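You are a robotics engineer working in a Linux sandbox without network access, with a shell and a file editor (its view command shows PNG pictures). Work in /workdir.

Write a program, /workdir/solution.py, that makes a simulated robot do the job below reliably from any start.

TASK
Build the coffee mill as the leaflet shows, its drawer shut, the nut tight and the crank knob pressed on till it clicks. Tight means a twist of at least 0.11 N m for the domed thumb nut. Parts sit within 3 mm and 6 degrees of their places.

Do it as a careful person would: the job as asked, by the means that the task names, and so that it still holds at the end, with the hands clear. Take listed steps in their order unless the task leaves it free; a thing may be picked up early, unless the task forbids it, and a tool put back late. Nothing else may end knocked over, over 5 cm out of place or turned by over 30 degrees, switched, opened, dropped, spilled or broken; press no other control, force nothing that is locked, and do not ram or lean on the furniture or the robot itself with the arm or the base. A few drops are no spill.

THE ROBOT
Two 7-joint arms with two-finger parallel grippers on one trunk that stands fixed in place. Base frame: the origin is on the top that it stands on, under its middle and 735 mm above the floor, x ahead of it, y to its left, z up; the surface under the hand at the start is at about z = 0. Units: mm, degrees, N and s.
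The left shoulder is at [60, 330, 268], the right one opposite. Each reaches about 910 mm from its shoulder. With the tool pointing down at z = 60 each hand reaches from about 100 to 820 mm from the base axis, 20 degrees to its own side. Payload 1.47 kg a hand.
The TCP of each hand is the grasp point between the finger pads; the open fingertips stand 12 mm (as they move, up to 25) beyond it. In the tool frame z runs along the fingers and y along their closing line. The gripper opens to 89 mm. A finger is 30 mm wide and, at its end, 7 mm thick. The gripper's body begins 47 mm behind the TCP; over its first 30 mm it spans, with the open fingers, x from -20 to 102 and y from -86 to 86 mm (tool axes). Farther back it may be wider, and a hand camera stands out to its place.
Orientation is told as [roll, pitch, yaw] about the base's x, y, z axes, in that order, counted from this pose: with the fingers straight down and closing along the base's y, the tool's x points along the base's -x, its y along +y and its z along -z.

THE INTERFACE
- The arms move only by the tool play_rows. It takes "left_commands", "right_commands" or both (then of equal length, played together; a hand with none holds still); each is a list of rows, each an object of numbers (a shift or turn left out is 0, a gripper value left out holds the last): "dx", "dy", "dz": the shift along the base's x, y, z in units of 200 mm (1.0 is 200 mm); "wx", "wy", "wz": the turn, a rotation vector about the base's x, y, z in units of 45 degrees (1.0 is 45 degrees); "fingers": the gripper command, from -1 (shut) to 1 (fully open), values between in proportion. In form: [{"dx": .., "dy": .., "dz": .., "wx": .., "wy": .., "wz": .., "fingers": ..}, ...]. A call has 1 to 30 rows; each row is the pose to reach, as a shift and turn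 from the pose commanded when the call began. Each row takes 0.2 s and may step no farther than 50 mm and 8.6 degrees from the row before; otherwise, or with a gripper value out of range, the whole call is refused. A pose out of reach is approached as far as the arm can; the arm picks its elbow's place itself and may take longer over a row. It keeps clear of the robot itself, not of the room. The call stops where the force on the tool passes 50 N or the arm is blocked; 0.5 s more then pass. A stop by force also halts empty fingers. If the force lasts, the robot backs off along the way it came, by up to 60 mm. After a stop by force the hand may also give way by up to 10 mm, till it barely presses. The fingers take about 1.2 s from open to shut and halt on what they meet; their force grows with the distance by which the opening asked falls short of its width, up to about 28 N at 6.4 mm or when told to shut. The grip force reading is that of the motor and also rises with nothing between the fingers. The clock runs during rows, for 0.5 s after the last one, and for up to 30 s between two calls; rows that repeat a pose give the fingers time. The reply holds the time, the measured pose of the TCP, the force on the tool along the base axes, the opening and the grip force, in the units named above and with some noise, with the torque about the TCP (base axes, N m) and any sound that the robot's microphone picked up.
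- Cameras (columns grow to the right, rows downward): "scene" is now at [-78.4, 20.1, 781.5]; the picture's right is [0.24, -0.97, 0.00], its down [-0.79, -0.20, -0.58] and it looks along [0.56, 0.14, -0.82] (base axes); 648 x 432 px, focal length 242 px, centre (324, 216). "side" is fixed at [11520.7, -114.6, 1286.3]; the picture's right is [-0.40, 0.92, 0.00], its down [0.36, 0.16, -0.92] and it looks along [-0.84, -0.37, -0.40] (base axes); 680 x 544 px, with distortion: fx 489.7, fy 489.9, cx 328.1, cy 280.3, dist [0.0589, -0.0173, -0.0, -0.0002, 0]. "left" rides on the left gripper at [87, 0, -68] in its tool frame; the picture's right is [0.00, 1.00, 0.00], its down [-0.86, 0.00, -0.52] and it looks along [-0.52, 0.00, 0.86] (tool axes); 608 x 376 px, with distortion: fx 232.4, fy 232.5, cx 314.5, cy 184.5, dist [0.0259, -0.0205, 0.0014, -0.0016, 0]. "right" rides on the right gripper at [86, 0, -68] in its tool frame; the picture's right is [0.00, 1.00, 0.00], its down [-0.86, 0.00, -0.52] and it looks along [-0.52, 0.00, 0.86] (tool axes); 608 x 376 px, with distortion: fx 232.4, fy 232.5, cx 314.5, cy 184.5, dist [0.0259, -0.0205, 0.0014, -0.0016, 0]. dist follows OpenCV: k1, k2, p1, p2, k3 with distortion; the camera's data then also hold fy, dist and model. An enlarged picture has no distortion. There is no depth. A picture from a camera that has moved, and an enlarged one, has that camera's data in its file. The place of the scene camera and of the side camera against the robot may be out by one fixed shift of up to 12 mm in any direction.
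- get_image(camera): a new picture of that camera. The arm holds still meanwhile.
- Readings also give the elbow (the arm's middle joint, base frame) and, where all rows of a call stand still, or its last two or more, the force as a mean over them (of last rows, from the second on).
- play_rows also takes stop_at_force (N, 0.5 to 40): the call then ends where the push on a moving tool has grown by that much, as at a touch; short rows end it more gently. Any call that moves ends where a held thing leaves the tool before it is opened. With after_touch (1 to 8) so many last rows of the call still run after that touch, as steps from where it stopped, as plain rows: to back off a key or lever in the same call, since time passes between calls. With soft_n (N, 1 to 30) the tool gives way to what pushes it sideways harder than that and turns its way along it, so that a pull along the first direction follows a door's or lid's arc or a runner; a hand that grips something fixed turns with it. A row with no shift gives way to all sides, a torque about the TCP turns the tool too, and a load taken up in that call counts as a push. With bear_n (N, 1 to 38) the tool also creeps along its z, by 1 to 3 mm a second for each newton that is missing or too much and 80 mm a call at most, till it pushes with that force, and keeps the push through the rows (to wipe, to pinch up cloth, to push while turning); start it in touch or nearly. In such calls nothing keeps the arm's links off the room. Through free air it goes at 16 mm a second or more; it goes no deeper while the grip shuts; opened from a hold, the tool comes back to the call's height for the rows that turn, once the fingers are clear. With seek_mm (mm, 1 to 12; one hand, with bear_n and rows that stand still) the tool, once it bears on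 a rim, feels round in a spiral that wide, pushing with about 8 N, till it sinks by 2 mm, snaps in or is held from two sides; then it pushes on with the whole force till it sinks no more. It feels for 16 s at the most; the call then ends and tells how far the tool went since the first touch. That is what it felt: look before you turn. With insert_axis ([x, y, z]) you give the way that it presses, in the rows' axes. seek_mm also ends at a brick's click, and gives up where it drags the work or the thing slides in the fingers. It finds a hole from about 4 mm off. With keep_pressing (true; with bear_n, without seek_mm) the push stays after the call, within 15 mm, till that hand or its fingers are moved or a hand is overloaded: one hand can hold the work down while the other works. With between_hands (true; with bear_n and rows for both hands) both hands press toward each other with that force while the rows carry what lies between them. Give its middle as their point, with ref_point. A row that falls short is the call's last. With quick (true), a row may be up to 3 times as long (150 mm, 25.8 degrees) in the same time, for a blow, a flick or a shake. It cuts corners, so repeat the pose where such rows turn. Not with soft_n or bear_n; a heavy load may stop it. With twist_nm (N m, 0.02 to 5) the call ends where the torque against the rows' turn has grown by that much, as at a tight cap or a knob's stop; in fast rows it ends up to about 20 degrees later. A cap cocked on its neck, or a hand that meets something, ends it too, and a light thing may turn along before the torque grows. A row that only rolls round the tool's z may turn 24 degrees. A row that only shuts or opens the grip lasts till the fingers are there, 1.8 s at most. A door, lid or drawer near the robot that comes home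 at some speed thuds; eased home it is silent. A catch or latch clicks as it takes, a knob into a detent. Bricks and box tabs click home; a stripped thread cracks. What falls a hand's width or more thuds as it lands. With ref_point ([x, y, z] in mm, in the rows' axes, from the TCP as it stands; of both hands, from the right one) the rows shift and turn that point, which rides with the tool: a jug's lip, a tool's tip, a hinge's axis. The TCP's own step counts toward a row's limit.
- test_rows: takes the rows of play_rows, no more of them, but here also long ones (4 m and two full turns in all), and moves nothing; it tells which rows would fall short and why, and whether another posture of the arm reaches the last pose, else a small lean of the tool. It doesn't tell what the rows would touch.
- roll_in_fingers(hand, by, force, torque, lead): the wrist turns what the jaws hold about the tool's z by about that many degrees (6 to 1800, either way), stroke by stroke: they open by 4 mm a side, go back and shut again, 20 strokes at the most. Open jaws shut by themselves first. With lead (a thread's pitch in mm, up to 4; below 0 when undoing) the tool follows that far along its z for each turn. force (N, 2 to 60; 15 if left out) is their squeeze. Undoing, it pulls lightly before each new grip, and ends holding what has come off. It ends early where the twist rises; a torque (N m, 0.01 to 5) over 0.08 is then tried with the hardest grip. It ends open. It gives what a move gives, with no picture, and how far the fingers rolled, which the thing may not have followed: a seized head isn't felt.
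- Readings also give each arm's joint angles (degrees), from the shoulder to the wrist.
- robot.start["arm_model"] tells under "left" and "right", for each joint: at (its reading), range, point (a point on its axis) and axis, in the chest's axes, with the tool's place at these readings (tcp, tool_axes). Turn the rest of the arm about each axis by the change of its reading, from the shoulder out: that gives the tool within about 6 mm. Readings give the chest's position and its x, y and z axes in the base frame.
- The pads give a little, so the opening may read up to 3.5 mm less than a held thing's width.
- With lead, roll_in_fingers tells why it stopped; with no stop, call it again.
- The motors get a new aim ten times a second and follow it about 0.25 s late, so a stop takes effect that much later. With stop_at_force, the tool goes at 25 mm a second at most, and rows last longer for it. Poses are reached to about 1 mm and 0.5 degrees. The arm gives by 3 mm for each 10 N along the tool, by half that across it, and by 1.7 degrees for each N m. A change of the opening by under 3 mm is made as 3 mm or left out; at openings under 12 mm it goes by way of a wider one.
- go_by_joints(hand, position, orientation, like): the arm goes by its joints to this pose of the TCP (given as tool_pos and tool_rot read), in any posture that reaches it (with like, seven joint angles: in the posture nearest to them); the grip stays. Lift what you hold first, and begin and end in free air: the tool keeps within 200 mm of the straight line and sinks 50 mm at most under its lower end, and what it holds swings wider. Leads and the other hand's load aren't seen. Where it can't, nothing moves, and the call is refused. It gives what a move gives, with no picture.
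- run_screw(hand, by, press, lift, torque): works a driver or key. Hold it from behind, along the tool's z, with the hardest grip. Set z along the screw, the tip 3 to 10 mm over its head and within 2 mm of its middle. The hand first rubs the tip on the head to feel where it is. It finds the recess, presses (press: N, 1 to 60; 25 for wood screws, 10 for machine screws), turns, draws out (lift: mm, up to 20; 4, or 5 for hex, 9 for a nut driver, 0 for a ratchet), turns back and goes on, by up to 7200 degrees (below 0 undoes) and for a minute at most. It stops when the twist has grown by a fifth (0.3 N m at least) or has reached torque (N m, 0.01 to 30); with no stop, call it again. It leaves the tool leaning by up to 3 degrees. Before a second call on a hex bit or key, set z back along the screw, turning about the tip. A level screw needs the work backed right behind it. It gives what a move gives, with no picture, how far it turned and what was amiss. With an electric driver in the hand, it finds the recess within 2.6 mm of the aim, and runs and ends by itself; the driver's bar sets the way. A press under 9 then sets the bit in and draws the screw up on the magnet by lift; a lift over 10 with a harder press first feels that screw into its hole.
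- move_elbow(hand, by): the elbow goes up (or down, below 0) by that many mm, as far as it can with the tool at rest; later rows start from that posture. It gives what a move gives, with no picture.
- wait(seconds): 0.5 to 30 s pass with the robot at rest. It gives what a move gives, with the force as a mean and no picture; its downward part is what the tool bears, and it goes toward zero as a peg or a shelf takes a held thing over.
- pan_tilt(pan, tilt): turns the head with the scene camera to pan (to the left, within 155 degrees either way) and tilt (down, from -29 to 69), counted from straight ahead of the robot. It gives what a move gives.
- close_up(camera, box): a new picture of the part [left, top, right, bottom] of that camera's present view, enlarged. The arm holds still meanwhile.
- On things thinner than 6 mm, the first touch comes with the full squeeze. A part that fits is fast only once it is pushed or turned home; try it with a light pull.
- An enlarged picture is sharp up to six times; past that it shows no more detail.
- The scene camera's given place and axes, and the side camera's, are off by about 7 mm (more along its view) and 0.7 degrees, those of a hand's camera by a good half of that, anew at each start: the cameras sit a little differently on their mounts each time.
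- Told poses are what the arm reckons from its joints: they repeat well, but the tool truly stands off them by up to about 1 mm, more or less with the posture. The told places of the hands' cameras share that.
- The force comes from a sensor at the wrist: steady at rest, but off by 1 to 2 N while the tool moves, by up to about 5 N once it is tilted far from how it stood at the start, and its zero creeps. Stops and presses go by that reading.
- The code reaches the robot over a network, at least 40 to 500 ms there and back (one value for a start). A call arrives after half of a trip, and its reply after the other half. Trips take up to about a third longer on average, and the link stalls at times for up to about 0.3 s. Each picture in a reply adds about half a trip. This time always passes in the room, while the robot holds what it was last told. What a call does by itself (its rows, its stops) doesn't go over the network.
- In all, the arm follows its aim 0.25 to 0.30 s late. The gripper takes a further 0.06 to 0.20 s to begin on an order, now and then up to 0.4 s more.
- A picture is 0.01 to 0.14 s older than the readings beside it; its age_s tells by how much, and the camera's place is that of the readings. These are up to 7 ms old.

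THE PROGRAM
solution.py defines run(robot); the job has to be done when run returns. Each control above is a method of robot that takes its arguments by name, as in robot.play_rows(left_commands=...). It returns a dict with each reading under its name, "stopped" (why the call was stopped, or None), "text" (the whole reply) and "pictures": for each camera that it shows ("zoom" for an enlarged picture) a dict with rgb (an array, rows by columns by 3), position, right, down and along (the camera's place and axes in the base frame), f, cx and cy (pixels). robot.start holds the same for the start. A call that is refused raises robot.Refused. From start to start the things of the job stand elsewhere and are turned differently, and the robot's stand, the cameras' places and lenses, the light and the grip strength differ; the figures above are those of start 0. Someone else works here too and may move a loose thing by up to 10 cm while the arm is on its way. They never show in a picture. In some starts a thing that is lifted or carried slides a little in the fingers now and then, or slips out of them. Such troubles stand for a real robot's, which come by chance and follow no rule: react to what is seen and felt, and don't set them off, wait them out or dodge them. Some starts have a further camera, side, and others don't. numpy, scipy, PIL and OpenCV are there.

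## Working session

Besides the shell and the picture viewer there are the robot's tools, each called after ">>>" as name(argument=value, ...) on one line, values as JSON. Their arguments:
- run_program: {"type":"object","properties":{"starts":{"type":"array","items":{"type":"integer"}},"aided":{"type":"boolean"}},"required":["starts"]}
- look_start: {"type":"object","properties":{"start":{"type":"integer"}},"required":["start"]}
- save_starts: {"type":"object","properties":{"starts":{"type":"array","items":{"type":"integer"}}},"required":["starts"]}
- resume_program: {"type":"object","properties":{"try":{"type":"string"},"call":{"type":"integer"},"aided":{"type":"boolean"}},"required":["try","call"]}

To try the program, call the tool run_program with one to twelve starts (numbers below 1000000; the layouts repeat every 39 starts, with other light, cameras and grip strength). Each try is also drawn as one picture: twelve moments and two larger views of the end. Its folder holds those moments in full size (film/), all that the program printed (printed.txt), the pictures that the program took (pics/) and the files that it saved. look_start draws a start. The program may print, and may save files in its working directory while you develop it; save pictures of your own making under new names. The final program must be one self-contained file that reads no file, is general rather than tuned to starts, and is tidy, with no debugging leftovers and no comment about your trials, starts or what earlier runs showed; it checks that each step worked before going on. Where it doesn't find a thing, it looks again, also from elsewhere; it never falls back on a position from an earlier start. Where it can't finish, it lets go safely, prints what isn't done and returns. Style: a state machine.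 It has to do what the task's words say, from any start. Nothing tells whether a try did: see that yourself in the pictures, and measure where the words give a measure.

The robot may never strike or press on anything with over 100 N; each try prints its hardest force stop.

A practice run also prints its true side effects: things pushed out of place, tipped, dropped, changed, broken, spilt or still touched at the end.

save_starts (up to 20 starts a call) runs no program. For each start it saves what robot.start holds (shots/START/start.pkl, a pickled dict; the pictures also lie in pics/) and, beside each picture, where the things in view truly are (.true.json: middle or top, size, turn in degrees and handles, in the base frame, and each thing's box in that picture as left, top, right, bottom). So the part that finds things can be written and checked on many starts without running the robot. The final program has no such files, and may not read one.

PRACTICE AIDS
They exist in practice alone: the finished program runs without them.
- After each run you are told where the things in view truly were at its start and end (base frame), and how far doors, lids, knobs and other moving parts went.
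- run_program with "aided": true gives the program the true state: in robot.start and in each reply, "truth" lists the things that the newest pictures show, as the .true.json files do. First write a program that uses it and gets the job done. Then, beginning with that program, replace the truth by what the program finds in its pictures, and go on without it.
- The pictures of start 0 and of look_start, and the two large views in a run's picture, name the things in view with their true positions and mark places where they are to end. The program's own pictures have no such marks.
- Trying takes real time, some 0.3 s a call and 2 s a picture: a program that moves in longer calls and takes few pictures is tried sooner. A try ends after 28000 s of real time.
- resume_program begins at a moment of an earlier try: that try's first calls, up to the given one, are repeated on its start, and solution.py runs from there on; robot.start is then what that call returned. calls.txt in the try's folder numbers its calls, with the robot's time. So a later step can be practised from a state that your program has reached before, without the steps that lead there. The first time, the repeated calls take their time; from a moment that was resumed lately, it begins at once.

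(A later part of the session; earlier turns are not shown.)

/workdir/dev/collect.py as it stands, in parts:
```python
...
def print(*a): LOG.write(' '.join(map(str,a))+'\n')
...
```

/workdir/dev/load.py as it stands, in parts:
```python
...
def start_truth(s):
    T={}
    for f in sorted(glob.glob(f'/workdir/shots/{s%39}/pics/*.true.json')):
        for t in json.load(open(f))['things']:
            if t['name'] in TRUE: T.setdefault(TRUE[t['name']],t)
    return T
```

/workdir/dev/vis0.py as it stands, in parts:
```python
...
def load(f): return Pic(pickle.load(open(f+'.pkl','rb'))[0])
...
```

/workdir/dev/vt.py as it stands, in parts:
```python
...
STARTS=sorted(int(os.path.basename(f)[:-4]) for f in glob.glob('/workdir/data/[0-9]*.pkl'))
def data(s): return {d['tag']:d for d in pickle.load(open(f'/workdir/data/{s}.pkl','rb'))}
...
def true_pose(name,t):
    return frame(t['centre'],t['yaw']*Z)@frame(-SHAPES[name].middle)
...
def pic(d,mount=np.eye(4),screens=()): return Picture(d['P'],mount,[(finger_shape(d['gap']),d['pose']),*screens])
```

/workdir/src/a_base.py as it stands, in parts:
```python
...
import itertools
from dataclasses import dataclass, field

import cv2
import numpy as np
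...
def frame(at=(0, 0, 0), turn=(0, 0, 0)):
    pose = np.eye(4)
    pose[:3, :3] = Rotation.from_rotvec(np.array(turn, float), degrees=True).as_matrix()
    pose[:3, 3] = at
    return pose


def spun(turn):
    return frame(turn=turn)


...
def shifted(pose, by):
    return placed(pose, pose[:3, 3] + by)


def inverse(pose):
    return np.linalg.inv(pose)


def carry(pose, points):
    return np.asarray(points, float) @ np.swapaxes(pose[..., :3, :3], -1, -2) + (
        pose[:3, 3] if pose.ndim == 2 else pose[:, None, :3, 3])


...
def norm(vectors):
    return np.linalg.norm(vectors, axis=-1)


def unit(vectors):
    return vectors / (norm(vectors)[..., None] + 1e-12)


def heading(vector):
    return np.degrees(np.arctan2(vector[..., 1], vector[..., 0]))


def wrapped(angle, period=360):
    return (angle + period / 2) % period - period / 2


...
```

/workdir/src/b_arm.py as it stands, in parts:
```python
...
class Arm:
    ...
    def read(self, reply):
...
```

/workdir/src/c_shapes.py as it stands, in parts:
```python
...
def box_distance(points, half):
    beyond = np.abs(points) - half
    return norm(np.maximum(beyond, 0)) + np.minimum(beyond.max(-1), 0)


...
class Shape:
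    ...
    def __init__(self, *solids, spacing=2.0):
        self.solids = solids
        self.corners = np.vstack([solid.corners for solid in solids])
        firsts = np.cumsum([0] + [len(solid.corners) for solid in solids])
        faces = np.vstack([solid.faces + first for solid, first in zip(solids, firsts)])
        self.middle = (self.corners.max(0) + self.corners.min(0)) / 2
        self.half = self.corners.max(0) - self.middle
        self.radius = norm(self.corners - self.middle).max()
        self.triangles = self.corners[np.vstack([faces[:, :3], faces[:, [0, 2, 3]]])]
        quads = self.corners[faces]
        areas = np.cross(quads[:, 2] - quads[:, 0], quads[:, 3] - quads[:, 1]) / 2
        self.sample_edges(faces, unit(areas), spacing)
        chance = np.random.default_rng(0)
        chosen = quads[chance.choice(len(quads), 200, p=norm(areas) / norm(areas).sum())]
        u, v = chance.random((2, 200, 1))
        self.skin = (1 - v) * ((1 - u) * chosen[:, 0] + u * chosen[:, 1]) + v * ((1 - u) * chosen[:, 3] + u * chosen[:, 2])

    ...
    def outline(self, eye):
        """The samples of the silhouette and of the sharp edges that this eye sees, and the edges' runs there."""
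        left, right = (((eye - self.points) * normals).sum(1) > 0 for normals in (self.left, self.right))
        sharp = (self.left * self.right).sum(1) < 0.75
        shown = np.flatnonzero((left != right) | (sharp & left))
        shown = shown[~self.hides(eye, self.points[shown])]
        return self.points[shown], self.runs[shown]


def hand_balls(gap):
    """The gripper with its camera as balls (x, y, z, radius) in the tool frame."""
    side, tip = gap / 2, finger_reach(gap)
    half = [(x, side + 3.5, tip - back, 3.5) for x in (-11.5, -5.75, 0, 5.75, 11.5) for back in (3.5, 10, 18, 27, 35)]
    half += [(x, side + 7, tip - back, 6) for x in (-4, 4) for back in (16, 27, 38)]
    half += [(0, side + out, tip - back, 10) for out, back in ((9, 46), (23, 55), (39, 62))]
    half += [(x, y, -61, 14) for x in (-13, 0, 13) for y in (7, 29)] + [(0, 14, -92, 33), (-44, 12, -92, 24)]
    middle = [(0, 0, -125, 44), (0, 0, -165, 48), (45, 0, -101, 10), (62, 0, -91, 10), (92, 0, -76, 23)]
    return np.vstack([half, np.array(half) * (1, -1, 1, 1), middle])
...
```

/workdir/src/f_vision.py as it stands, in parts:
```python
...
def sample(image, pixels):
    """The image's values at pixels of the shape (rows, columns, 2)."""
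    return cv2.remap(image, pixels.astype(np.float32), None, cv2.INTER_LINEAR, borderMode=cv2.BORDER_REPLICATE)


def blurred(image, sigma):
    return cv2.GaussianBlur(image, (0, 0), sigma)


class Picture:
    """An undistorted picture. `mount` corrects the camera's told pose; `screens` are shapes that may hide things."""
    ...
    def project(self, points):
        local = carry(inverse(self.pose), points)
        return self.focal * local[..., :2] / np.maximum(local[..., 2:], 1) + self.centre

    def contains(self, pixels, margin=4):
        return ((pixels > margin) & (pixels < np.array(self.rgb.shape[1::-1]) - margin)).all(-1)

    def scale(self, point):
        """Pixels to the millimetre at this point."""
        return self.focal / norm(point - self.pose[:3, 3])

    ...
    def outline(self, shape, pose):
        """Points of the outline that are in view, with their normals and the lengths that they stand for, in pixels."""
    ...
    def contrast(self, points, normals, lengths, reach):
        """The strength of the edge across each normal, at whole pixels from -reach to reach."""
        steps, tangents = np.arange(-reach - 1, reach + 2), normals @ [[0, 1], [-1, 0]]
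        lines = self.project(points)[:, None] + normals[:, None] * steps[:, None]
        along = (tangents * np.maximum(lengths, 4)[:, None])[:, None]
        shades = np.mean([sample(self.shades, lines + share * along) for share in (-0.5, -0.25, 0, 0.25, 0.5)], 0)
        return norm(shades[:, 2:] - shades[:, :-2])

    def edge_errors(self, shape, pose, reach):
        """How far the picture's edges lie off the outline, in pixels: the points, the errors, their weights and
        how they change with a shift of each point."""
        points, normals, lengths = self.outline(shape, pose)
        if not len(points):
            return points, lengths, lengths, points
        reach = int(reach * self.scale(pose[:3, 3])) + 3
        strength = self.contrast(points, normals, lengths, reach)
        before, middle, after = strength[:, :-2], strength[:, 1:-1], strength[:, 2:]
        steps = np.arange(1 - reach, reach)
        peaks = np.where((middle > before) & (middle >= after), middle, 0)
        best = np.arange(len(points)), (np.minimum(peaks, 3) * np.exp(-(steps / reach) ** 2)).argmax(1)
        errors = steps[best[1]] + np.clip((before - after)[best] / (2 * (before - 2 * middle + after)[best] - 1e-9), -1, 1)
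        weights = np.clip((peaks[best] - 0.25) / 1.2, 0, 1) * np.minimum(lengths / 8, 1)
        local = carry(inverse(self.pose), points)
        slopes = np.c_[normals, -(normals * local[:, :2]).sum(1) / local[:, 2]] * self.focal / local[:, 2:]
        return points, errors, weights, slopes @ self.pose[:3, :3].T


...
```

```bash
cd /workdir; for f in dev/load.py dev/vt.py dev/show.py dev/collect.py dev/fake.py dev/t1.py; do echo "## $f"; cat $f; done
```

```text
## dev/load.py
import glob,sys,pickle,time,os,json
for _f in sorted(glob.glob('/workdir/src/*.py')): exec(compile(open(_f).read(),_f,'exec'))
np.set_printoptions(suppress=True,precision=2,linewidth=200)
TRUE={'grounds drawer':'drawer','mill spindle':'spindle','cone burr':'cone','ring burr':'ring burr','bean hopper':'hopper','copper hopper lid':'lid','setting ring':'setting ring','mill crank':'crank','domed thumb nut':'nut','wooden crank knob':'knob','coffee mill leaflet':'easel','inlaid mill case':'case','coffee mill board':'board'}
def start_truth(s):
    T={}
    for f in sorted(glob.glob(f'/workdir/shots/{s%39}/pics/*.true.json')):
        for t in json.load(open(f))['things']:
            if t['name'] in TRUE: T.setdefault(TRUE[t['name']],t)
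    return T
## dev/vt.py
exec(open('/workdir/dev/load.py').read())
sys.path.insert(0,'/workdir/dev'); from show import sheet,label
STARTS=sorted(int(os.path.basename(f)[:-4]) for f in glob.glob('/workdir/data/[0-9]*.pkl'))
def data(s): return {d['tag']:d for d in pickle.load(open(f'/workdir/data/{s}.pkl','rb'))}
def draw(p,items,text='',rot=True,col=(0,255,255)):
    im=(255*(p.rgb/255.)**0.7).astype(np.uint8)
    for sh,pose in items:
        for u in p.project(p.outline(sh,pose)[0]): cv2.circle(im,tuple(np.round(u*16).astype(int).tolist()),14,col,-1,cv2.LINE_AA,4)
    return label(im[::-1,::-1] if rot else im,text)
def true_pose(name,t):
    return frame(t['centre'],t['yaw']*Z)@frame(-SHAPES[name].middle)
def six(P): return np.r_[P[:3,3],turn_between(np.eye(4),P)]
def pic(d,mount=np.eye(4),screens=()): return Picture(d['P'],mount,[(finger_shape(d['gap']),d['pose']),*screens])
## dev/show.py
import sys,pickle,cv2,numpy as np,re
def sheet(ims,f='/tmp/a.png',cols=3,scale=1):
    ims=[cv2.resize(i,None,fx=scale,fy=scale,interpolation=cv2.INTER_AREA) for i in ims] if scale!=1 else ims
    h=max(i.shape[0] for i in ims); w=max(i.shape[1] for i in ims); W=np.zeros((h*((len(ims)+cols-1)//cols),w*cols,3),np.uint8)
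    for k,i in enumerate(ims): W[k//cols*h:k//cols*h+i.shape[0],k%cols*w:k%cols*w+i.shape[1]]=i if i.ndim==3 else i[...,None]
    cv2.imwrite(f,W[...,::-1])
def label(im,t):
    im=np.ascontiguousarray(im).copy(); cv2.putText(im,t,(4,18),0,.6,(0,0,0),3); cv2.putText(im,t,(4,18),0,.6,(255,255,0),1); return im
if __name__=='__main__':
    pat,cols,scale=sys.argv[1],int(sys.argv[2]),float(sys.argv[3])
    sheet([label(d['P']['rgb'][::-1,::-1] if d['tag']!='scene' else d['P']['rgb'],f"{s} {d['tag']}") for s in sys.argv[4:] for d in pickle.load(open(f'/workdir/data/{s}.pkl','rb')) if re.search(pat,d['tag'])],cols=cols,scale=scale)
## dev/collect.py
exec(open('/workdir/dev/load.py').read())
T0=time.time(); LOG=open('log.txt','w',1)
def print(*a): LOG.write(' '.join(map(str,a))+'\n')
def run(robot):
    T={TRUE[t['name']]:t for t in robot.start['truth'] if t['name'] in TRUE}
    s=int(os.getcwd().split('start')[-1]); T={**start_truth(s),**T}
    bench=Bench(); case=frame(T['case']['centre'][:2]+[9],T['case']['yaw']*Z); board=case@inverse(CASE_ON_BOARD)
    bench['case']=case; bench['easel']=board@EASEL_ON_BOARD; bench['stand']=board@STAND_ON_BOARD; bench['spindle']=bench['stand']@frame((0,0,18))
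    hands={k:Hand(robot,k,bench) for k in('left','right')}
    for h in hands.values():
        def spy(control,_c=h.call,_h=h,**k):
            t=time.time(); r=_c(control,**k); print('  ',control,round(time.time()-t,1),_h.text[:12].strip(),_h.pose[:3,3],_h.joints); return r
        h.call=spy; h.park()
    A=hands['left' if case[1,3]>0 else 'right']; out=[]
    def keep(tag,r,cam):
        out.append(dict(tag=tag,P=r['pictures'][cam],pose=A.pose,gap=A.gap,truth=r.get('truth'),side=A.side)); print(tag,round(time.time()-T0),time.strftime('%T'))
    def zoom(tag,pt,size):
        v=carry(inverse(A.pose@CAMERA_IN_TOOL),pt); u=232.4*v[:2]/v[2]+[314.5,184.5]; hw=max(232.4*size/2/v[2],31.5)
        keep(tag,robot.close_up(camera=A.side,box=[int(k) for k in (max(0,u[0]-hw*1.617),max(0,u[1]-hw),min(608,u[0]+hw*1.617),min(376,u[1]+hw))]),'zoom')
    robot.pan_tilt(pan=0,tilt=53); keep('scene',robot.get_image(camera='scene'),'scene')
    R=case[:3,:3]
    for i,d in enumerate([(0,.7,-.7),(.6,.2,-.8),(-.6,.2,-.8),(0,-.1,-1)]):
        p=carry(case,[0,0,60]); A.face(p,260,R@d,['case']); print(A.joints,A.goal[:3,3]); zoom('cal%d'%i,p,190)
        if i==0 and s%3==0: zoom('leaflet',carry(board,[0,143,135]),330)
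    for i,x in enumerate((-255,0,255)):
        p=carry(board,[x,-110,0]); A.face(p,400,R@[0,0,-1]); print(A.joints,A.goal[:3,3]); zoom('survey%d'%i,p,420)
        for k,t in T.items():
            b=carry(inverse(board),t['centre'])
            if k in PARTS and np.clip(round(b[0]/255),-1,1)==i-1: zoom('zoom %s'%k,np.array(t['centre'])+np.random.randn(3)*3,160 if k in('drawer','crank','hopper','lid','spindle') else 100)
    pickle.dump(out,open('/workdir/data/%d.pkl'%s,'wb'))
## dev/fake.py
exec(open('/workdir/dev/load.py').read())
class Fake:
    """kinematic stand-in, no pictures"""
    class Refused(Exception): pass
    def __init__(s,n):
        s.start=pickle.load(open(f'/workdir/shots/{n}/start.pkl','rb')); s.state={k:v for k,v in s.start.items() if k!='pictures'}; s.rows=0
        s.ch={k:Chain(s.start['arm_model'][k],np.array(s.start['chest position'])) for k in('left','right')}
    def pose(s,h): return frame(s.state[h+'_tool_pos'],Rotation.from_euler('xyz',s.state[h+'_tool_rot'],degrees=True).as_rotvec(degrees=True))@TOOL_DOWN
    def put(s,h,P):
        s.state[h+'_tool_pos']=P[:3,3].tolist(); s.state[h+'_tool_rot']=Rotation.from_matrix((P@TOOL_DOWN)[:3,:3]).as_euler('xyz',degrees=True).tolist()
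        s.state[h+'_joint angles']=s.ch[h].upright(P[None])[0][0].tolist()
    def play_rows(s,left_commands=None,right_commands=None,**k):
        h,rows=('left',left_commands) if left_commands else ('right',right_commands); P0=s.pose(h); Q=P0
        for r in rows:
            P=placed(spun(45*np.array([r['wx'],r['wy'],r['wz']]))@P0,P0[:3,3]+200*np.array([r['dx'],r['dy'],r['dz']]))
            assert norm(P[:3,3]-Q[:3,3])<50 and norm(turn_between(P,Q))<8.6,(P,Q); Q=P; s.rows+=1
            if 'fingers' in r: s.state[h+'_finger_gap']=(r['fingers']+1)*44.5
        s.put(h,P); return dict(s.state)
    def go_by_joints(s,hand,position,orientation,like):
        s.put(hand,frame(position,Rotation.from_euler('xyz',orientation,degrees=True).as_rotvec(degrees=True))@TOOL_DOWN); return dict(s.state)
## dev/t1.py
exec(open('/workdir/dev/vt.py').read())
CAL={}; ims=[]; R=[]
for s in STARTS:
    D=data(s); T=start_truth(s); c0=true_pose('case',T['case'])@frame([0,SHAPES['case'].middle[1],0]); t=time.time()
    ps=[pic(D[k]) for k in ['cal0','cal1','cal2','cal3','survey1']]
    c,m=calibrate(CASE_TOP,c0,ps); CAL[s]=(c,m)
    for p in ps: p.mount=m
    res=[np.median(np.abs(e[w>.3])) for _,e,w,_ in (p.edge_errors(CASE_TOP,c,.5) for p in ps)]
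    each=[np.round((fit(CASE_TOP,c,[p],(3,3,3,.01,.01,1))-c)[:3,3],1) for p in ps]
    print(s,six(inverse(c0)@c)[[0,1,2,5]],six(m),np.array(res),*each); R.append(six(inverse(c0)@c))
print(np.mean(R,0),np.std(R,0))
pickle.dump(CAL,open('/workdir/data/cal.pkl','wb'))
```

```bash
cd /workdir; python3 dev/show.py scene 3 0.9 1 2 19 27 36 10; cp /tmp/a.png /tmp/b.png; python3 dev/show.py survey 3 1 1 2 27; cat dev/exp.py dev/e023.py | head -90
```

```text
import sys,pickle,glob,time; T0=time.time()
exec(open('/workdir/src/a_base.py').read()); exec(open('/workdir/src/b_arm.py').read())
from PIL import Image
np.set_printoptions(suppress=True,precision=2,linewidth=200)
class Spy:
    def __init__(s,robot):
        s.r=robot; s.Refused=robot.Refused; s.T={}; s.n=0; s.side='left'
        s.start=dict(robot.start)
        if 'arm_model' not in s.start: s.start['arm_model']=pickle.load(open('/workdir/shots/0/start.pkl','rb'))['arm_model']
        s.tag=''
    def __getattr__(s,name):
        def f(**kw):
            r=getattr(s.r,name)(**kw); s.n+=1
            for t in r.get('truth',[]) or []: s.T[t['name']]=t
            h=s.side
            if name not in('get_image','close_up'):
                extra=[l for l in r['text'].split('\n') if l and not l.startswith(('time','left_','right_','chest','head','stopped')) and 'joints allow' not in l and 'stops so far' not in l]
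                st=r['stopped']; st='' if not st else 'TOUCH' if 'as much as was asked' in st else st
                h=kw.get('hand') or ('right' if 'right_commands' in kw else 'left'); print(s.n,'%.0fs'%(time.time()-T0),h[0],name[:5],s.tag,'t',r['time'],r[h+'_tool_pos'],r[h+'_tool_rot'],'F',r[h+'_force'],'M',r[h+'_moment'],'gap',r[h+'_finger_gap'],st,*extra); s.tag=''
            return r
        return f
    def show(s,*names):
        for n in names:
            for k,t in s.T.items():
                if n in k.split()[-1] or n==k: print('   TRUE',k,t['centre'],'yaw',t['yaw'],'tilt',t['tilt'],t['foot_top_z'])
def snap(A,pt=None,size=None,name=None):
    if pt is None: r=A.robot.get_image(camera=A.side); P=r['pictures'][A.side]
    else:
        v=carry(inverse(A.pose@CAMERA_IN_TOOL),pt); u=232.4*v[:2]/v[2]+[314.5,184.5]; hw=max(232.4*size/2/v[2],31)
        r=A.robot.close_up(camera=A.side,box=[int(k) for k in (max(0,u[0]-hw*1.6),max(0,u[1]-hw),min(608,u[0]+hw*1.6),min(376,u[1]+hw))]); P=r['pictures']['zoom']
    if name: Image.fromarray(P['rgb']).save(name+'.png'); pickle.dump((P,r.get('truth'),A.pose),open(name+'.pkl','wb'))
def T(p,yaw,tilt=0,roll=0): return placed(pointing_down(yaw,tilt,roll),p)
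def over(A,G,z,gap=None):
    if A.goal[2,3]<z-1: A.move(shifted(A.goal,(z-A.goal[2,3])*Z),gap=gap)
    H=shifted(G,(z-G[2,3])*Z); q,ok=A.chain.upright(H[None]); assert ok[0]; A.swing(H,q[0])
def pick(A,G,op,z=260,lift=30):
    over(A,G,z); A.move(shifted(G,35*Z),gap=op); A.grip(op); assert not A.feel(G,5,5); A.settle(G,1.2); A.grip(0); A.move(shifted(G,lift*Z))
FZ=8.7
exec(open('/workdir/dev/exp.py').read())
def run(robot):
    S=Spy(robot); A=Arm(S,'left'); B=Arm(S,'right'); C=np.array([555.5,152.1,FZ])
    def state():
        snap(B); print('   ',*[f"{k.split()[-1]} {S.T[k]['yaw']} {S.T[k]['tilt']} z{S.T[k]['centre'][2]} |" for k in ('domed thumb nut','mill spindle','mill crank') if k in S.T]); S.T.clear()
    def roll(a,lead=1,**kw):
        G=A.goal; n=int(abs(a)/kw.pop('per',20))+1
        rows=[shifted(placed(spun(a*(i+1)/n*Z)@G,G[:3,3]),lead*a*(i+1)/n/360*Z) for i in range(n)]
        for i in range(0,n,7): A.play(rows[i:i+7]+[rows[min(i+6,n-1)]]*2,**kw)
    roll(300,0); A.goal=A.goal; B.grip(21); A.grip(0); state()
    roll(-140); state()
    for k in range(12):
        roll(-10); state()
        if abs(A.moment[2])>0.035: break
    print('back')
    for k in range(3): roll(3); state()
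    print('on')
    for k in range(12):
        roll(-6); state()
        if abs(A.moment[2])>0.19: break
    A.grip(36); A.move(shifted(A.goal,70*Z)); B.grip(50); B.move(B.goal@frame([0,0,-70])); state()
    B.move(shifted(B.goal,[-50,-120,60]))
    print('--- knob')
    K=frame([483.8,295.5,20.5],177.1*Z)@spun(77.4*Y)@frame([0,0,-18]); c=carry(K,[0,0,22])
    G=T(c+(finger_reach(27)-9)*Z,177.1); pick(A,G,50,300,40)
    g=inverse(K)@G
    c=[frame([476.2,152.4,203],a*Z)@g for a in range(0,360,15)]; c=[p for p in c if p[1,2]<-0.9]; P=c[len(c)//2]
    over(A,shifted(P,[0,60,0]),P[2,3]+70); A.move(shifted(P,12*Z)); A.settle(A.goal); snap(A,[476,152,208],70,'knob_over')
    S.tag='down'; A.feel(shifted(P,-20*Z),3,2); A.grip(45); snap(A,[476,152,208],70,'knob_rel'); S.show('knob','crank'); A.move(A.goal@frame([0,0,-70]))
    Q=T([476.2,152.4+8,200],270,90)@spun(90*Z)
    if Q[0,0]>0: Q=Q@spun(180*Z)
    print(Q,A.chain.upright(Q[None]))
    A.move(Q@frame([0,0,-70]),gap=70); assert not A.feel(Q,4,5); snap(A,[476,152,198],90,'sq0'); S.show('knob','crank')
    for gap in (50,47,44,41,38,0):
        A.grip(gap); print([l for l in A.text.split('\n') if 'left_grasp' in l]); snap(A,[476,152,198],90,'sq_%d'%gap); S.show('knob','crank')
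    A.grip(70); A.move(Q@frame([0,0,-70])); snap(A,name='end'); S.show('knob','crank','spindle','case','nut','lid','hopper')
```

View /tmp/b.png

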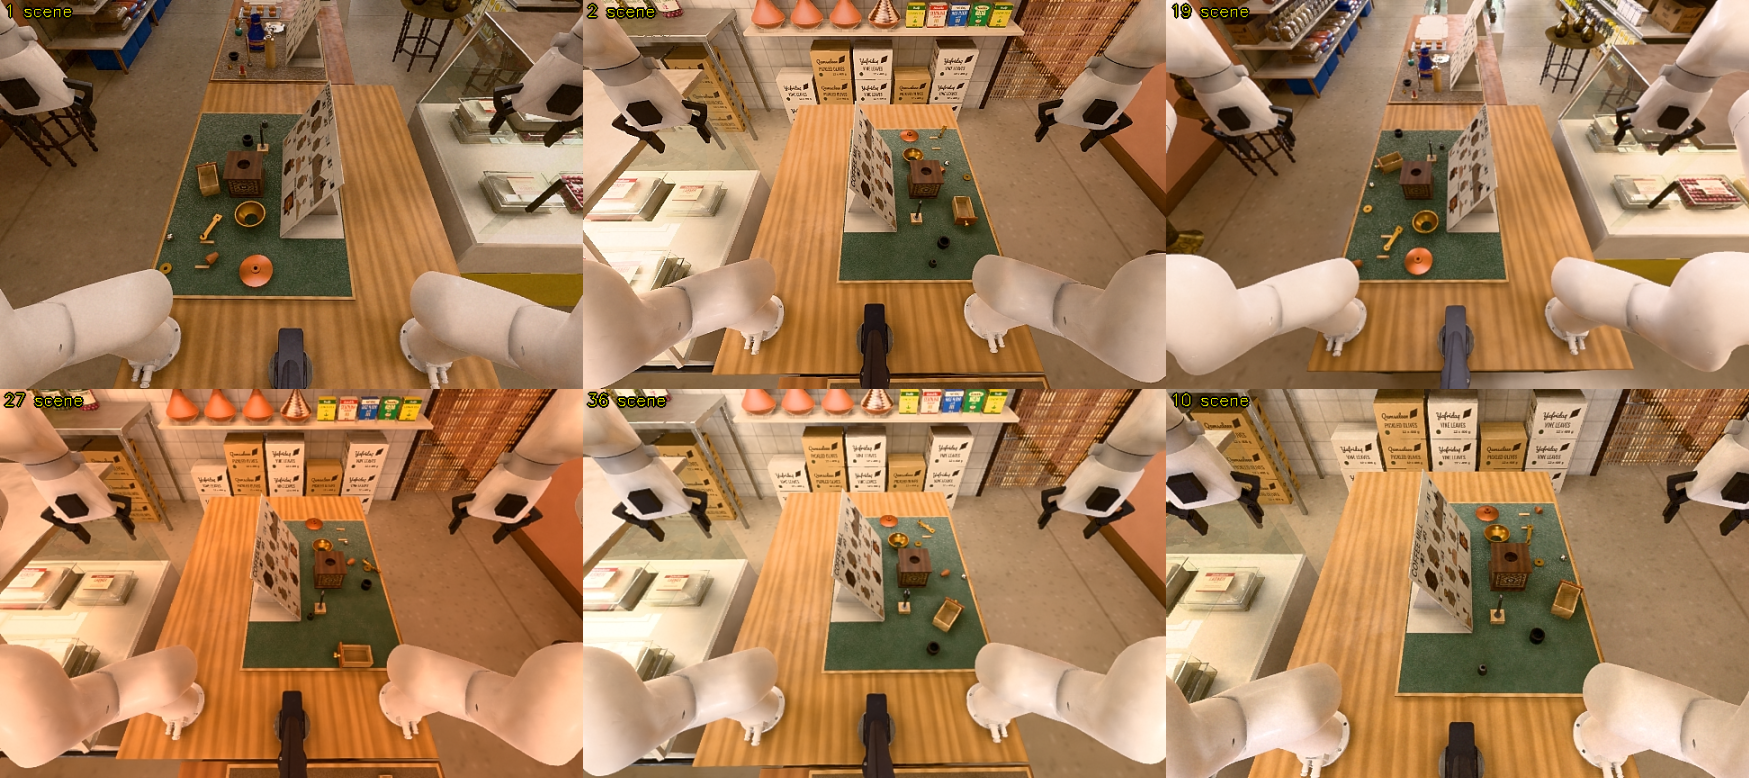

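View /tmp/a.png

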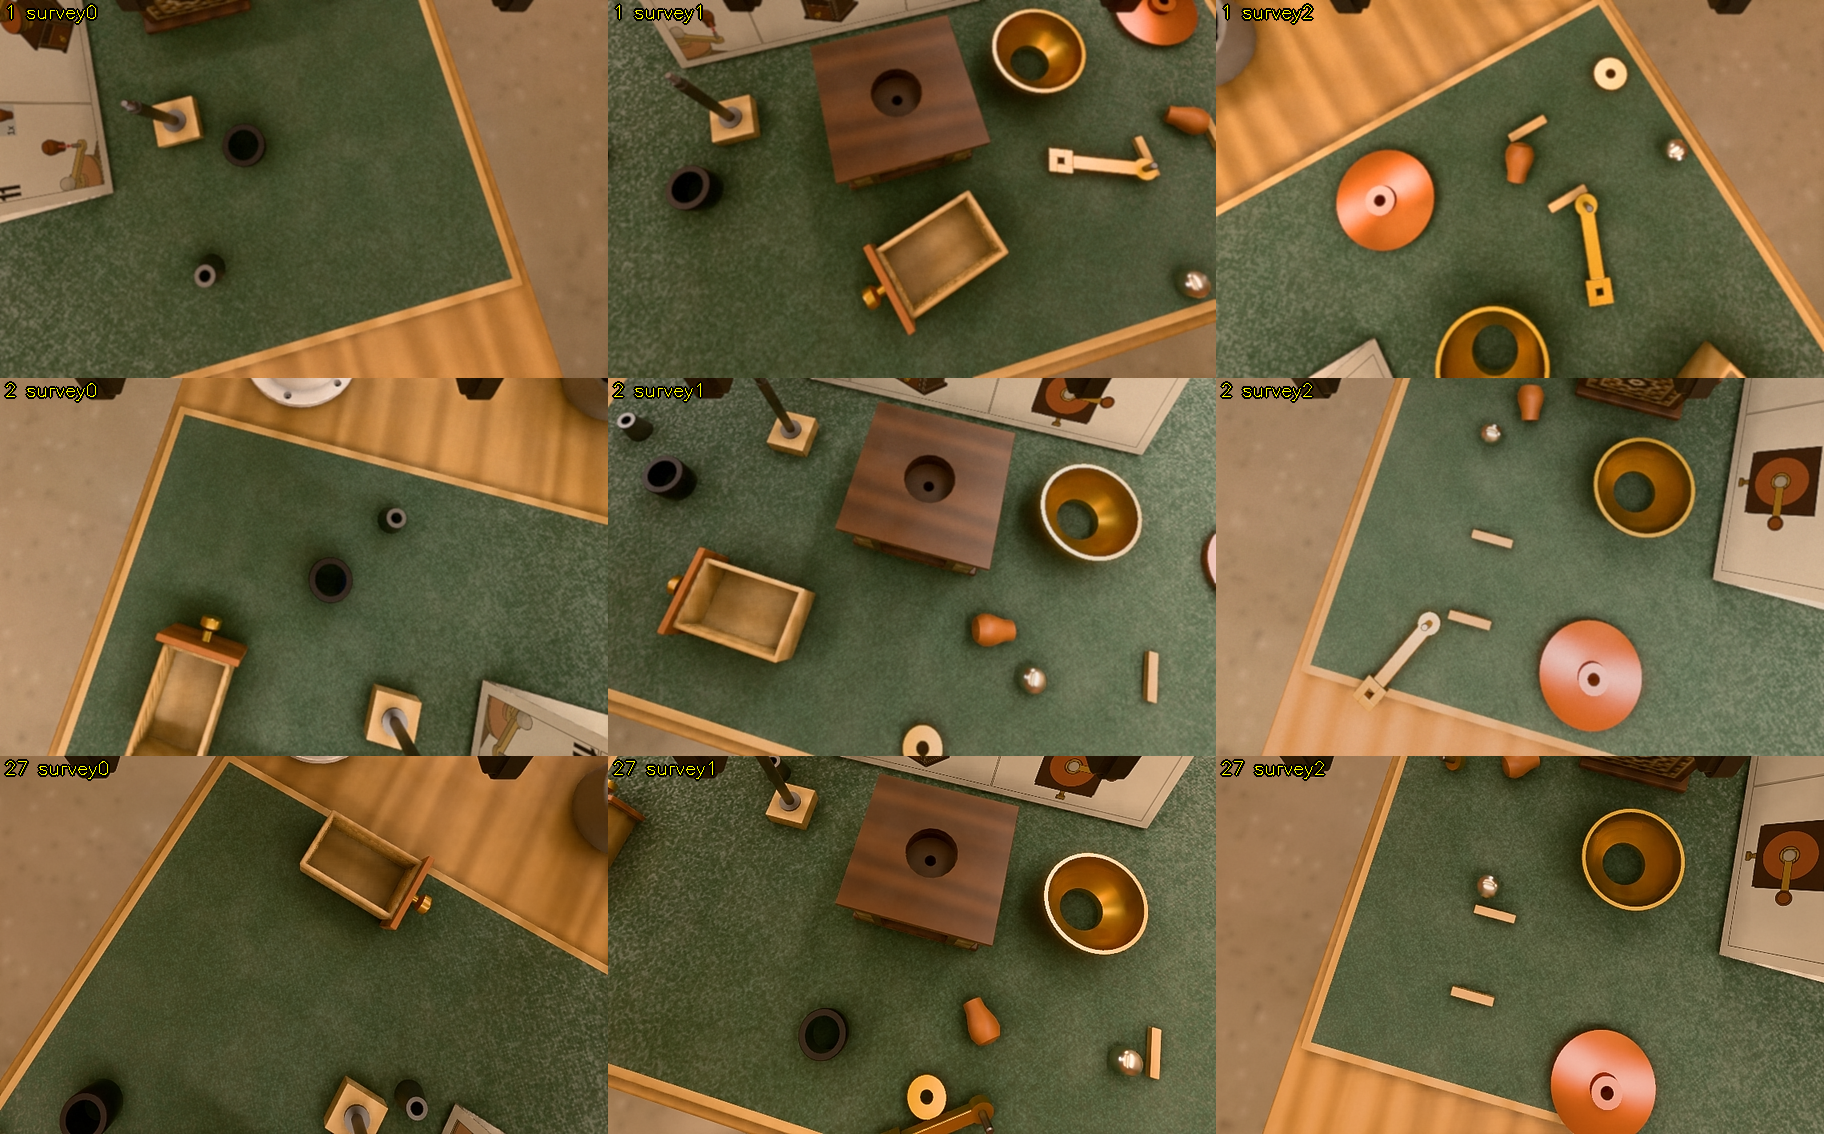

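```bash
cd /workdir; cat > dev/t4.py <<'E'
exec(open('/workdir/dev/vt.py').read())
print({k for s in range(39) for k in pickle.load(open(f'/workdir/shots/{s}/start.pkl','rb'))['pictures']['scene'].keys()})
print({(c,round(P['f']),P['cx'],P['cy'],P['rgb'].shape) for s in range(39) for c,P in pickle.load(open(f'/workdir/shots/{s}/start.pkl','rb'))['pictures'].items() if c in('left','right')})
CAL=pickle.load(open('/workdir/data/cal.pkl','rb'))
print(start_truth(1)['crank'],start_truth(1)['lid'],start_truth(1)['knob'])
for s in STARTS:
    D=data(s); T=start_truth(s); c,m=CAL[s]; o=[]
    for k in ('survey0','survey1','survey2'):
        p=pic(D[k],m); L=np.log(blurred(p.rgb,1.5)+6); h=L[...,0]-L[...,1]; f=h<np.percentile(h,40); o.append('%.2f %.2f %.2f|'%(np.median(h[f]),np.median((L[...,2]-L[...,1])[f]),np.median(L[...,1][f])))
    print(s,*o,end=' ')
    for n in ('cone','ring burr','nut','setting ring','knob'):
        if 'zoom '+n not in D: continue
        p=pic(D['zoom '+n],m); L=np.log(blurred(p.rgb,3)+6); v=sample(L,p.project(carry(true_pose(n,T[n]),SHAPES[n].skin))[None])[0]
        print(n[:4],np.percentile(v[:,0]-v[:,1],[20,80]),np.percentile(v[:,1],[20,80]).round(1),end=' ')
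    print()
E
python3 dev/t4.py; python3 dev/show.py 'zoom (cone|nut|ring|knob|sett|spin)' 6 0.5 1 2 27 36 8
```

```text
{'f', 'right', 'cx', 'rgb', 'position', 'along', 'age_s', 'down', 'cy'}
{('right', 232, 314.5, 184.5, (376, 608, 3)), ('left', 232, 314.5, 184.5, (376, 608, 3))}
{'name': 'mill crank', 'centre': [376.0, 244.0, 26.0], 'size': [99.0, 22.0, 26.0], 'yaw': 158.0, 'tilt': 5, 'foot_top_z': [9.0, 43.0], 'box': [198, 91, 218, 148]} {'name': 'copper hopper lid', 'centre': [241.0, 97.0, 21.0], 'size': [92.0, 88.0, 24.0], 'yaw': 117.0, 'tilt': 0, 'foot_top_z': [9.0, 33.0], 'box': [43, -18, 118, 63]} {'name': 'wooden crank knob', 'centre': [274.0, 224.0, 21.0], 'size': [27.0, 26.0, 36.0], 'yaw': -128.0, 'tilt': 77, 'foot_top_z': [4.0, 38.0], 'box': [166, 35, 189, 66]}
1 -0.08 -0.49 4.40| -0.07 -0.49 4.37| -0.08 -0.41 4.56| cone [-0.04  0.18] [3.3 4.5] ring [-0.04  0.27] [3.4 3.8] nut [-0.03  0.28] [4.2 5. ] sett [0.15 0.26] [4.5 5.4] knob [0.57 0.66] [4.3 4.7] 
2 -0.10 -0.39 4.50| -0.09 -0.35 4.55| -0.09 -0.28 4.75| cone [-0.13  0.13] [3.5 4.7] ring [-0.14  0.23] [3.1 3.8] nut [-0.08  0.22] [4.3 5.1] sett [0.2  0.27] [4.2 5.2] knob [0.48 0.63] [4.2 4.8] 
3 -0.07 -0.44 4.39| -0.07 -0.42 4.42| -0.07 -0.33 4.63| cone [-0.06  0.13] [3.5 4.7] ring [-0.    0.38] [2.5 3.5] nut [-0.03  0.22] [4.3 5.1] sett [0.36 0.4 ] [4.7 5.1] knob [0.56 0.68] [4.2 4.6] 
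6 -0.04 -0.49 4.49| -0.05 -0.43 4.51| -0.06 -0.36 4.70| cone [0.03 0.18] [3.2 4.6] ring [0.11 0.35] [3.4 3.7] nut [-0.01  0.27] [3.9 4.9] sett [0.23 0.39] [4.1 5.1] knob [0.62 0.7 ] [4.3 4.6] 
8 -0.03 -0.43 4.54| -0.03 -0.41 4.50| -0.04 -0.35 4.69| cone [-0.01  0.18] [3.6 4.7] ring [0.04 0.28] [2.6 4.2] nut [-0.05  0.26] [4.2 5.1] sett [0.18 0.37] [4.3 5.2] knob [0.55 0.66] [4.5 4.9] 
10 -0.10 -0.33 4.67| -0.11 -0.30 4.62| -0.12 -0.24 4.81| cone [-0.09  0.13] [3.6 4.8] ring [-0.06  0.18] [3.6 4. ] nut [-0.1   0.25] [4.3 5. ] sett [0.16 0.31] [4.3 5.1] knob [0.4  0.58] [4.6 5. ] 
12 -0.08 -0.48 4.52| -0.08 -0.45 4.54| -0.09 -0.36 4.78| cone [-0.02  0.13] [3.4 4.8] ring [-0.09  0.27] [3.1 3.7] nut [-0.05  0.21] [4.2 5.1] sett [0.17 0.24] [4.6 5.4] knob [0.55 0.64] [4.4 4.7] 
19 -0.12 -0.35 4.50| -0.12 -0.41 4.39| -0.13 -0.36 4.43| cone [-0.08  0.13] [3.4 4.6] ring [-0.08  0.24] [2.6 3.9] nut [-0.08  0.29] [4.1 5. ] sett [0.22 0.38] [4.  4.7] knob [0.53 0.62] [4.4 4.6] 
21 -0.05 -0.40 4.65| -0.05 -0.38 4.62| -0.06 -0.34 4.73| cone [-0.04  0.19] [3.6 4.6] ring [0.08 0.3 ] [3.3 4.1] nut [-0.05  0.23] [4.3 5.2] sett [0.22 0.35] [4.5 5.2] knob [0.56 0.65] [4.5 4.9] 
23 -0.06 -0.38 4.66| -0.06 -0.35 4.75| -0.06 -0.31 4.87| cone [-0.05  0.14] [3.7 5. ] ring [0.08 0.27] [3.5 3.9] nut [-0.02  0.28] [4.3 5.3] sett [0.24 0.32] [4.6 5.2] knob [0.46 0.64] [4.4 4.8] 
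24 -0.07 -0.51 4.39| -0.07 -0.51 4.46| -0.07 -0.41 4.64| cone [-0.06  0.17] [3.5 4.6] ring [-0.1  0.3] [2.9 3.7] nut [-0.1   0.27] [4.  4.8] sett [-0.01  0.4 ] [4.1 4.9] knob [0.52 0.65] [4.2 4.7] 
25 -0.04 -0.41 4.55| -0.05 -0.42 4.44| -0.06 -0.37 4.44| cone [-0.01  0.18] [3.5 4.7] ring [-0.03  0.28] [3.3 3.9] nut [-0.06  0.27] [4.1 4.9] sett [0.22 0.28] [4.4 5.2] knob [0.54 0.66] [4.4 4.8] 
27 -0.06 -0.53 4.34| -0.06 -0.52 4.41| -0.07 -0.39 4.57| cone [-0.    0.18] [3.6 4.7] ring [-0.14  0.27] [3.2 4. ] nut [-0.06  0.3 ] [4.2 4.9] sett [0.32 0.43] [4.  5.2] knob [0.55 0.66] [4.2 4.7] 
30 -0.07 -0.37 4.64| -0.07 -0.34 4.64| -0.08 -0.27 4.85| cone [-0.08  0.16] [3.5 4.7] ring [0.04 0.32] [3.2 3.7] nut [-0.07  0.23] [4.3 5. ] sett [0.22 0.37] [4.6 5.2] knob [0.52 0.65] [4.5 4.9] 
36 -0.08 -0.40 4.66| -0.08 -0.35 4.69| -0.09 -0.29 4.98| cone [-0.07  0.13] [3.4 4.8] ring [0.08 0.26] [3.6 4. ] nut [-0.04  0.24] [4.4 5.2] sett [0.13 0.28] [4.7 5.3] knob [0.51 0.61] [4.6 5. ] 
37 -0.06 -0.34 4.88| -0.06 -0.35 4.78| -0.07 -0.31 4.91| cone [-0.05  0.17] [3.7 4.9] ring [-0.05  0.26] [3.2 4.2] nut [-0.09  0.26] [4.6 5.4] knob [0.41 0.66] [4.5 5. ] 
```

View /tmp/a.png

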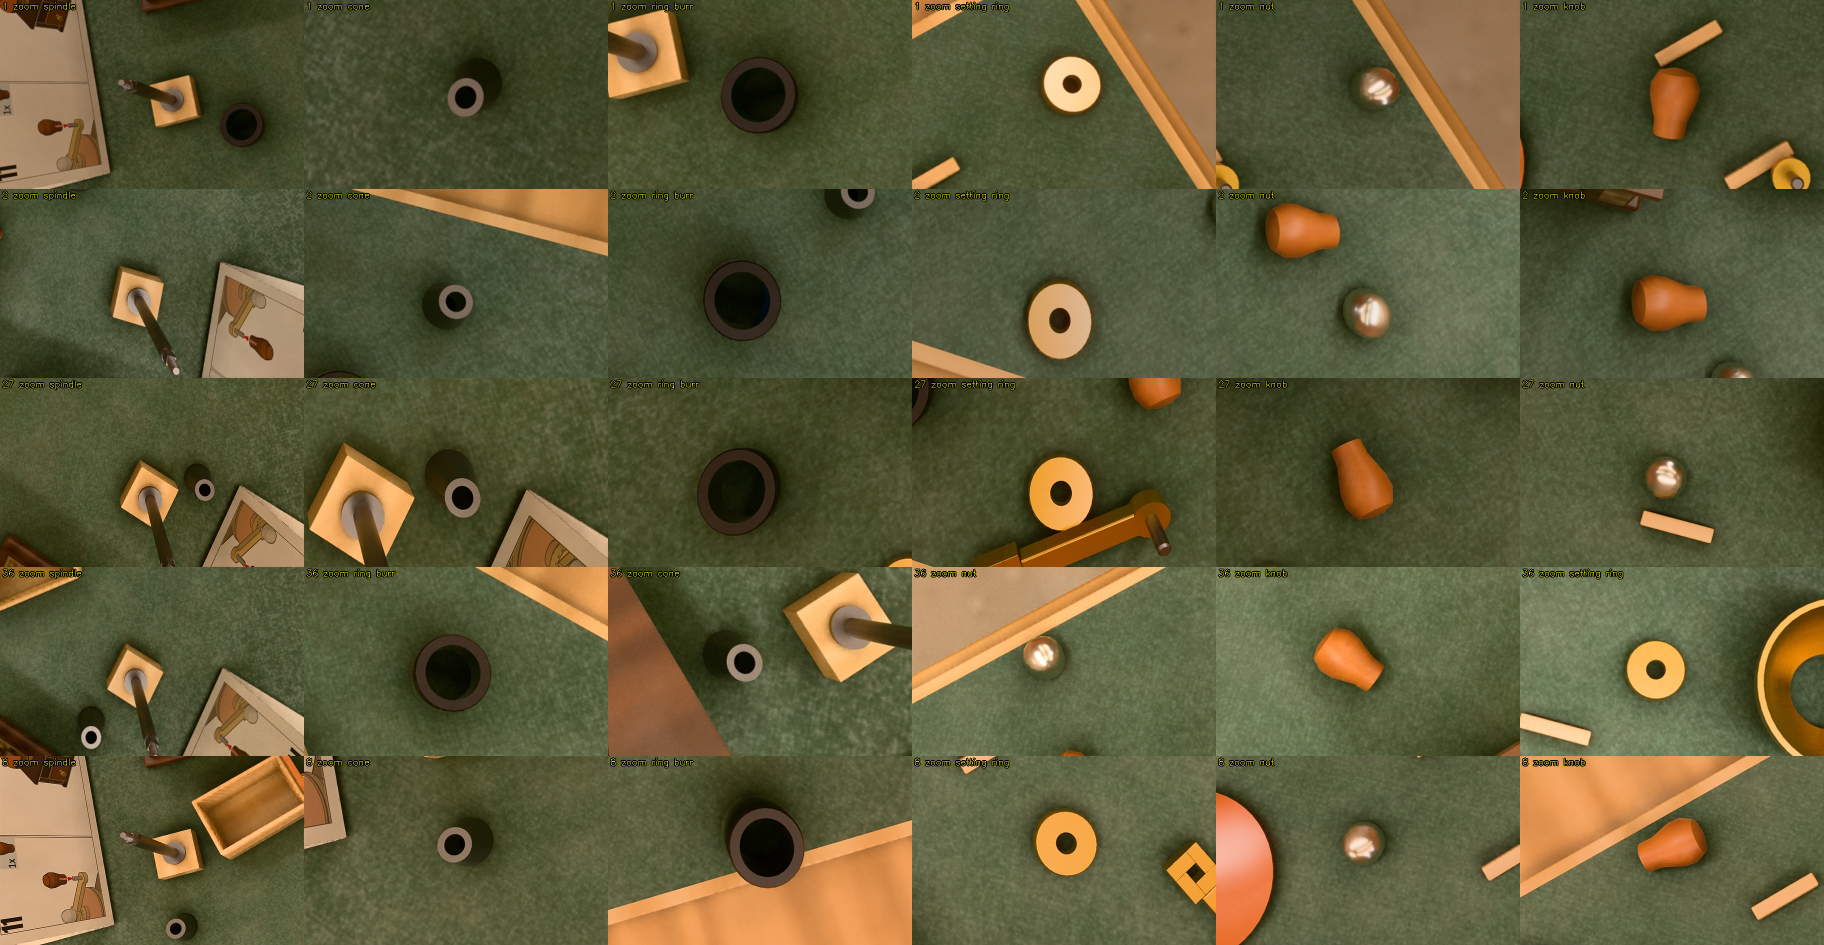

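```bash
cd /workdir; python3 - <<'E'
import re
f='src/f_vision.py'; s=open(f).read()
s=s.replace('''    def edge_errors(self''','''    @cached_property
    def tints(self):
        """Hue (red over green) and lightness against those of the felt, which is the greenest thing in view."""
        logs = np.log(blurred(self.rgb, 1.3) + 6)
        hue, light = logs[..., 0] - logs[..., 1], logs[..., 1]
        felt = hue <= np.percentile(hue, 20)
        return np.dstack([hue - min(np.median(hue[felt]), 0), light - np.median(light[felt])])

    def edge_maps(self, slack):
        """For eight directions of the normal, how clear an edge lies within `slack` pixels; from 0 to 1."""
        across, down = (cv2.Sobel(self.shades, -1, *order, scale=0.25) for order in ((1, 0), (0, 1)))
        straight, slant = (blurred(value.sum(2), 0.6 + 0.35 * slack) for value in (across ** 2 - down ** 2, 2 * across * down))
        size, maps = np.hypot(straight, slant) + 1e-6, []
        disc = cv2.getStructuringElement(cv2.MORPH_ELLIPSE, (2 * int(slack) + 1,) * 2)
        for angle in np.arange(8) * np.pi / 4:
            agreement = np.maximum(straight * np.cos(angle) + slant * np.sin(angle), 0) / size
            clear = agreement ** 2 * np.clip(np.sqrt(size) - 0.25, 0, 1)
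            maps.append(blurred(cv2.dilate(clear.astype(np.float32), disc), 0.4 + 0.4 * slack))
        return np.array(maps)

    def pixels(self, points, shifts):
        """Row and column of each point after each shift; the picture's corner stands for all that is outside."""
        local = carry(inverse(self.pose), points).astype(np.float32) + (shifts @ self.pose[:3, :3]).astype(np.float32)[:, None]
        columns, rows = (self.focal * local[..., i] / local[..., 2] + (self.centre[i] + 0.5) for i in (0, 1))
        inside = (rows >= 0) & (rows < self.rgb.shape[0]) & (columns >= 0) & (columns < self.rgb.shape[1])
        return (rows * inside).astype(int), (columns * inside).astype(int)

    def likeness(self, maps, points, runs, shifts):
        """How well the edge maps match an outline after each shift."""
        runs = self.project(points + runs / 2) - self.project(points - runs / 2)
        directions = np.round(heading(runs) / 22.5 + 4).astype(int) % 8
        return maps[(directions, *self.pixels(points, shifts))] @ norm(runs) / (norm(runs).sum() + 1e-6)

    def agreement(self, shape, pose):
        """The share of the visible outline that lies on edges of the picture."""
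        points, normals, lengths = self.outline(shape, pose)
        if not len(points):
            return 0.0
        near = int(0.35 * self.scale(pose[:3, 3])) + 1
        strength = self.contrast(points, normals, lengths, 3 * near + 2)
        on_edge = strength[:, 2 * near + 2:4 * near + 3].max(1)
        return np.clip((on_edge - 1.2 * np.median(strength, 1) - 0.1) / 0.4, 0, 1) @ lengths / lengths.sum()

    def edge_errors(self''')
s+='''

def resting(shape, turn, at, floor):
    """The pose in which the shape, so turned, lies on the floor with its middle over `at`."""
    pose = turn @ frame(-shape.middle)
    return shifted(pose, (at[0], at[1], floor - carry(pose, shape.corners)[:, 2].min()))


def grid(*axes):
    return np.stack(np.meshgrid(*axes, indexing='ij'), -1).reshape(-1, len(axes))


def find_board(picture):
    """The board's pose, from its felt and the easel's place on it; and how well that fits, from 0 to 1."""
    xs, ys, near = np.arange(0, 1300, 5), np.arange(-800, 800, 5), np.arange(-520, 521, 5)
    pixels = picture.project(grid(xs, ys, [BOARD_HEIGHT])).reshape(len(xs), len(ys), 2)
    green = np.clip(1 - sample(picture.tints[..., 0], pixels) / 0.12, -1, 1) * picture.contains(pixels)
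    found = []
    for yaw in range(0, 360, 2):
        local = carry(spun(-yaw * Z), grid(near, near, [0]))[:, :2]
        outside = box_distance(local, BOARD_HALF)
        easel = box_distance(local - EASEL_ON_BOARD[:2, 3] - (0, 90), (212, 90)) < 0
        pattern = np.select([easel, outside < 0, outside < 40], [-1.0, 1.0, -1.0]) * np.where(outside > -40, 2, 1)
        match = cv2.filter2D(green, -1, pattern.reshape(len(near), -1) / np.abs(pattern).sum(), borderType=cv2.BORDER_CONSTANT)
        row, column = np.unravel_index(match.argmax(), match.shape)
        found.append((match.max(), xs[row], ys[column], yaw))
    match, x, y, yaw = max(found)
    return frame((x, y, BOARD_HEIGHT), yaw * Z), match


def search(picture, shape, turns, places, floor, count=3):
    """The likeliest poses, apart from each other, of a shape that lies at one of the places in one of the turns."""
    maps = picture.edge_maps(1.6 * picture.scale(np.r_[places.mean(0), floor]))
    for screen, pose in picture.screens:
        if screen is not shape:
            cover = np.zeros(maps.shape[1:], np.uint8)
            for solid in screen.solids:
                cv2.fillConvexPoly(cover, cv2.convexHull(picture.project(carry(pose, solid.corners)).astype(np.int32)), 1)
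            maps[:, cover > 0] = 0.2
    maps[:, 0, 0] = 0.2
    tiles, found = np.round(places / 90), []
    for tile in np.unique(tiles, axis=0):
        shifts = np.c_[places - 90 * tile, np.zeros(len(places))][(tiles == tile).all(1)]
        for turn in turns:
            pose = resting(shape, turn, 90 * tile, floor)
            points, runs = shape.sketch(carry(inverse(pose), picture.pose[:3, 3]))
            match = picture.likeness(maps, carry(pose, points), runs @ pose[:3, :3].T, shifts)
            found.append((match.max(), shifted(pose, shifts[match.argmax()])))
    chosen = []
    for match, pose in sorted(found, key=lambda entry: -entry[0]):
        if len(chosen) < count and all(norm(carry(pose, shape.skin[0]) - carry(other, shape.skin[0])) > 12 for _, other in chosen):
            chosen.append((match, pose))
    return chosen
'''
open(f,'w').write(s)
f='src/a_base.py'; s=open(f).read()
s=s.replace("from dataclasses import dataclass, field\n","from dataclasses import dataclass\nfrom functools import cached_property\n")
open(f,'w').write(s)
f='src/c_shapes.py'; s=open(f).read()
s=s.replace('''        return self.points[shown], self.runs[shown]
''','''        return self.points[shown], self.runs[shown]

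    def sketch(self, eye):
        """A thinned outline, remembered for about this direction of view."""
        direction = tuple(np.round(6 * unit(eye - self.middle)))
        if direction not in self.sketches:
            points, runs = self.outline(self.middle + 400 * unit(np.array(direction)))
            every = np.linspace(0, len(points) - 1, min(len(points), 70)).astype(int)
            self.sketches[direction] = points[every], runs[every]
        return self.sketches[direction]
''').replace("        self.solids = solids\n","        self.solids, self.sketches = solids, {}\n")
open(f,'w').write(s)
E
cat > dev/t5.py <<'E'
exec(open('/workdir/dev/vt.py').read())
for s in STARTS:
    D=data(s); T=start_truth(s); t=time.time(); b,m=find_board(Picture(D['scene']['P'])); c=b@CASE_ON_BOARD
    print(s,round(m,2),c[:2,3]-T['case']['centre'][:2],round(wrapped(heading(c[:,0])-T['case']['yaw'])),round(time.time()-t,1))
E
python3 dev/t5.py
```

```text
1 0.51 [ 5. -3.] 0 1.7
2 0.52 [5. 3.] 0 1.7
3 0.5 [-5.  8.] 0 1.6
6 0.52 [5. 8.] 0 1.6
8 0.54 [10.  2.] 0 1.6
10 0.52 [ 0. -7.] 0 1.7
12 0.48 [10. -2.] 0 1.7
19 0.41 [ 0. -8.] 0 1.6
21 0.49 [-10.  -3.] 0 1.6
23 0.51 [10. -2.] 0 1.6
24 0.51 [-10.  13.] 0 1.6
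25 0.47 [-5. -3.] 0 1.6
27 0.12 [782.7  956.44] 132 1.7
30 0.55 [15.  3.] 0 1.7
36 0.53 [10.  3.] 0 1.7
37 0.52 [ 0. -2.] 0 1.7
```

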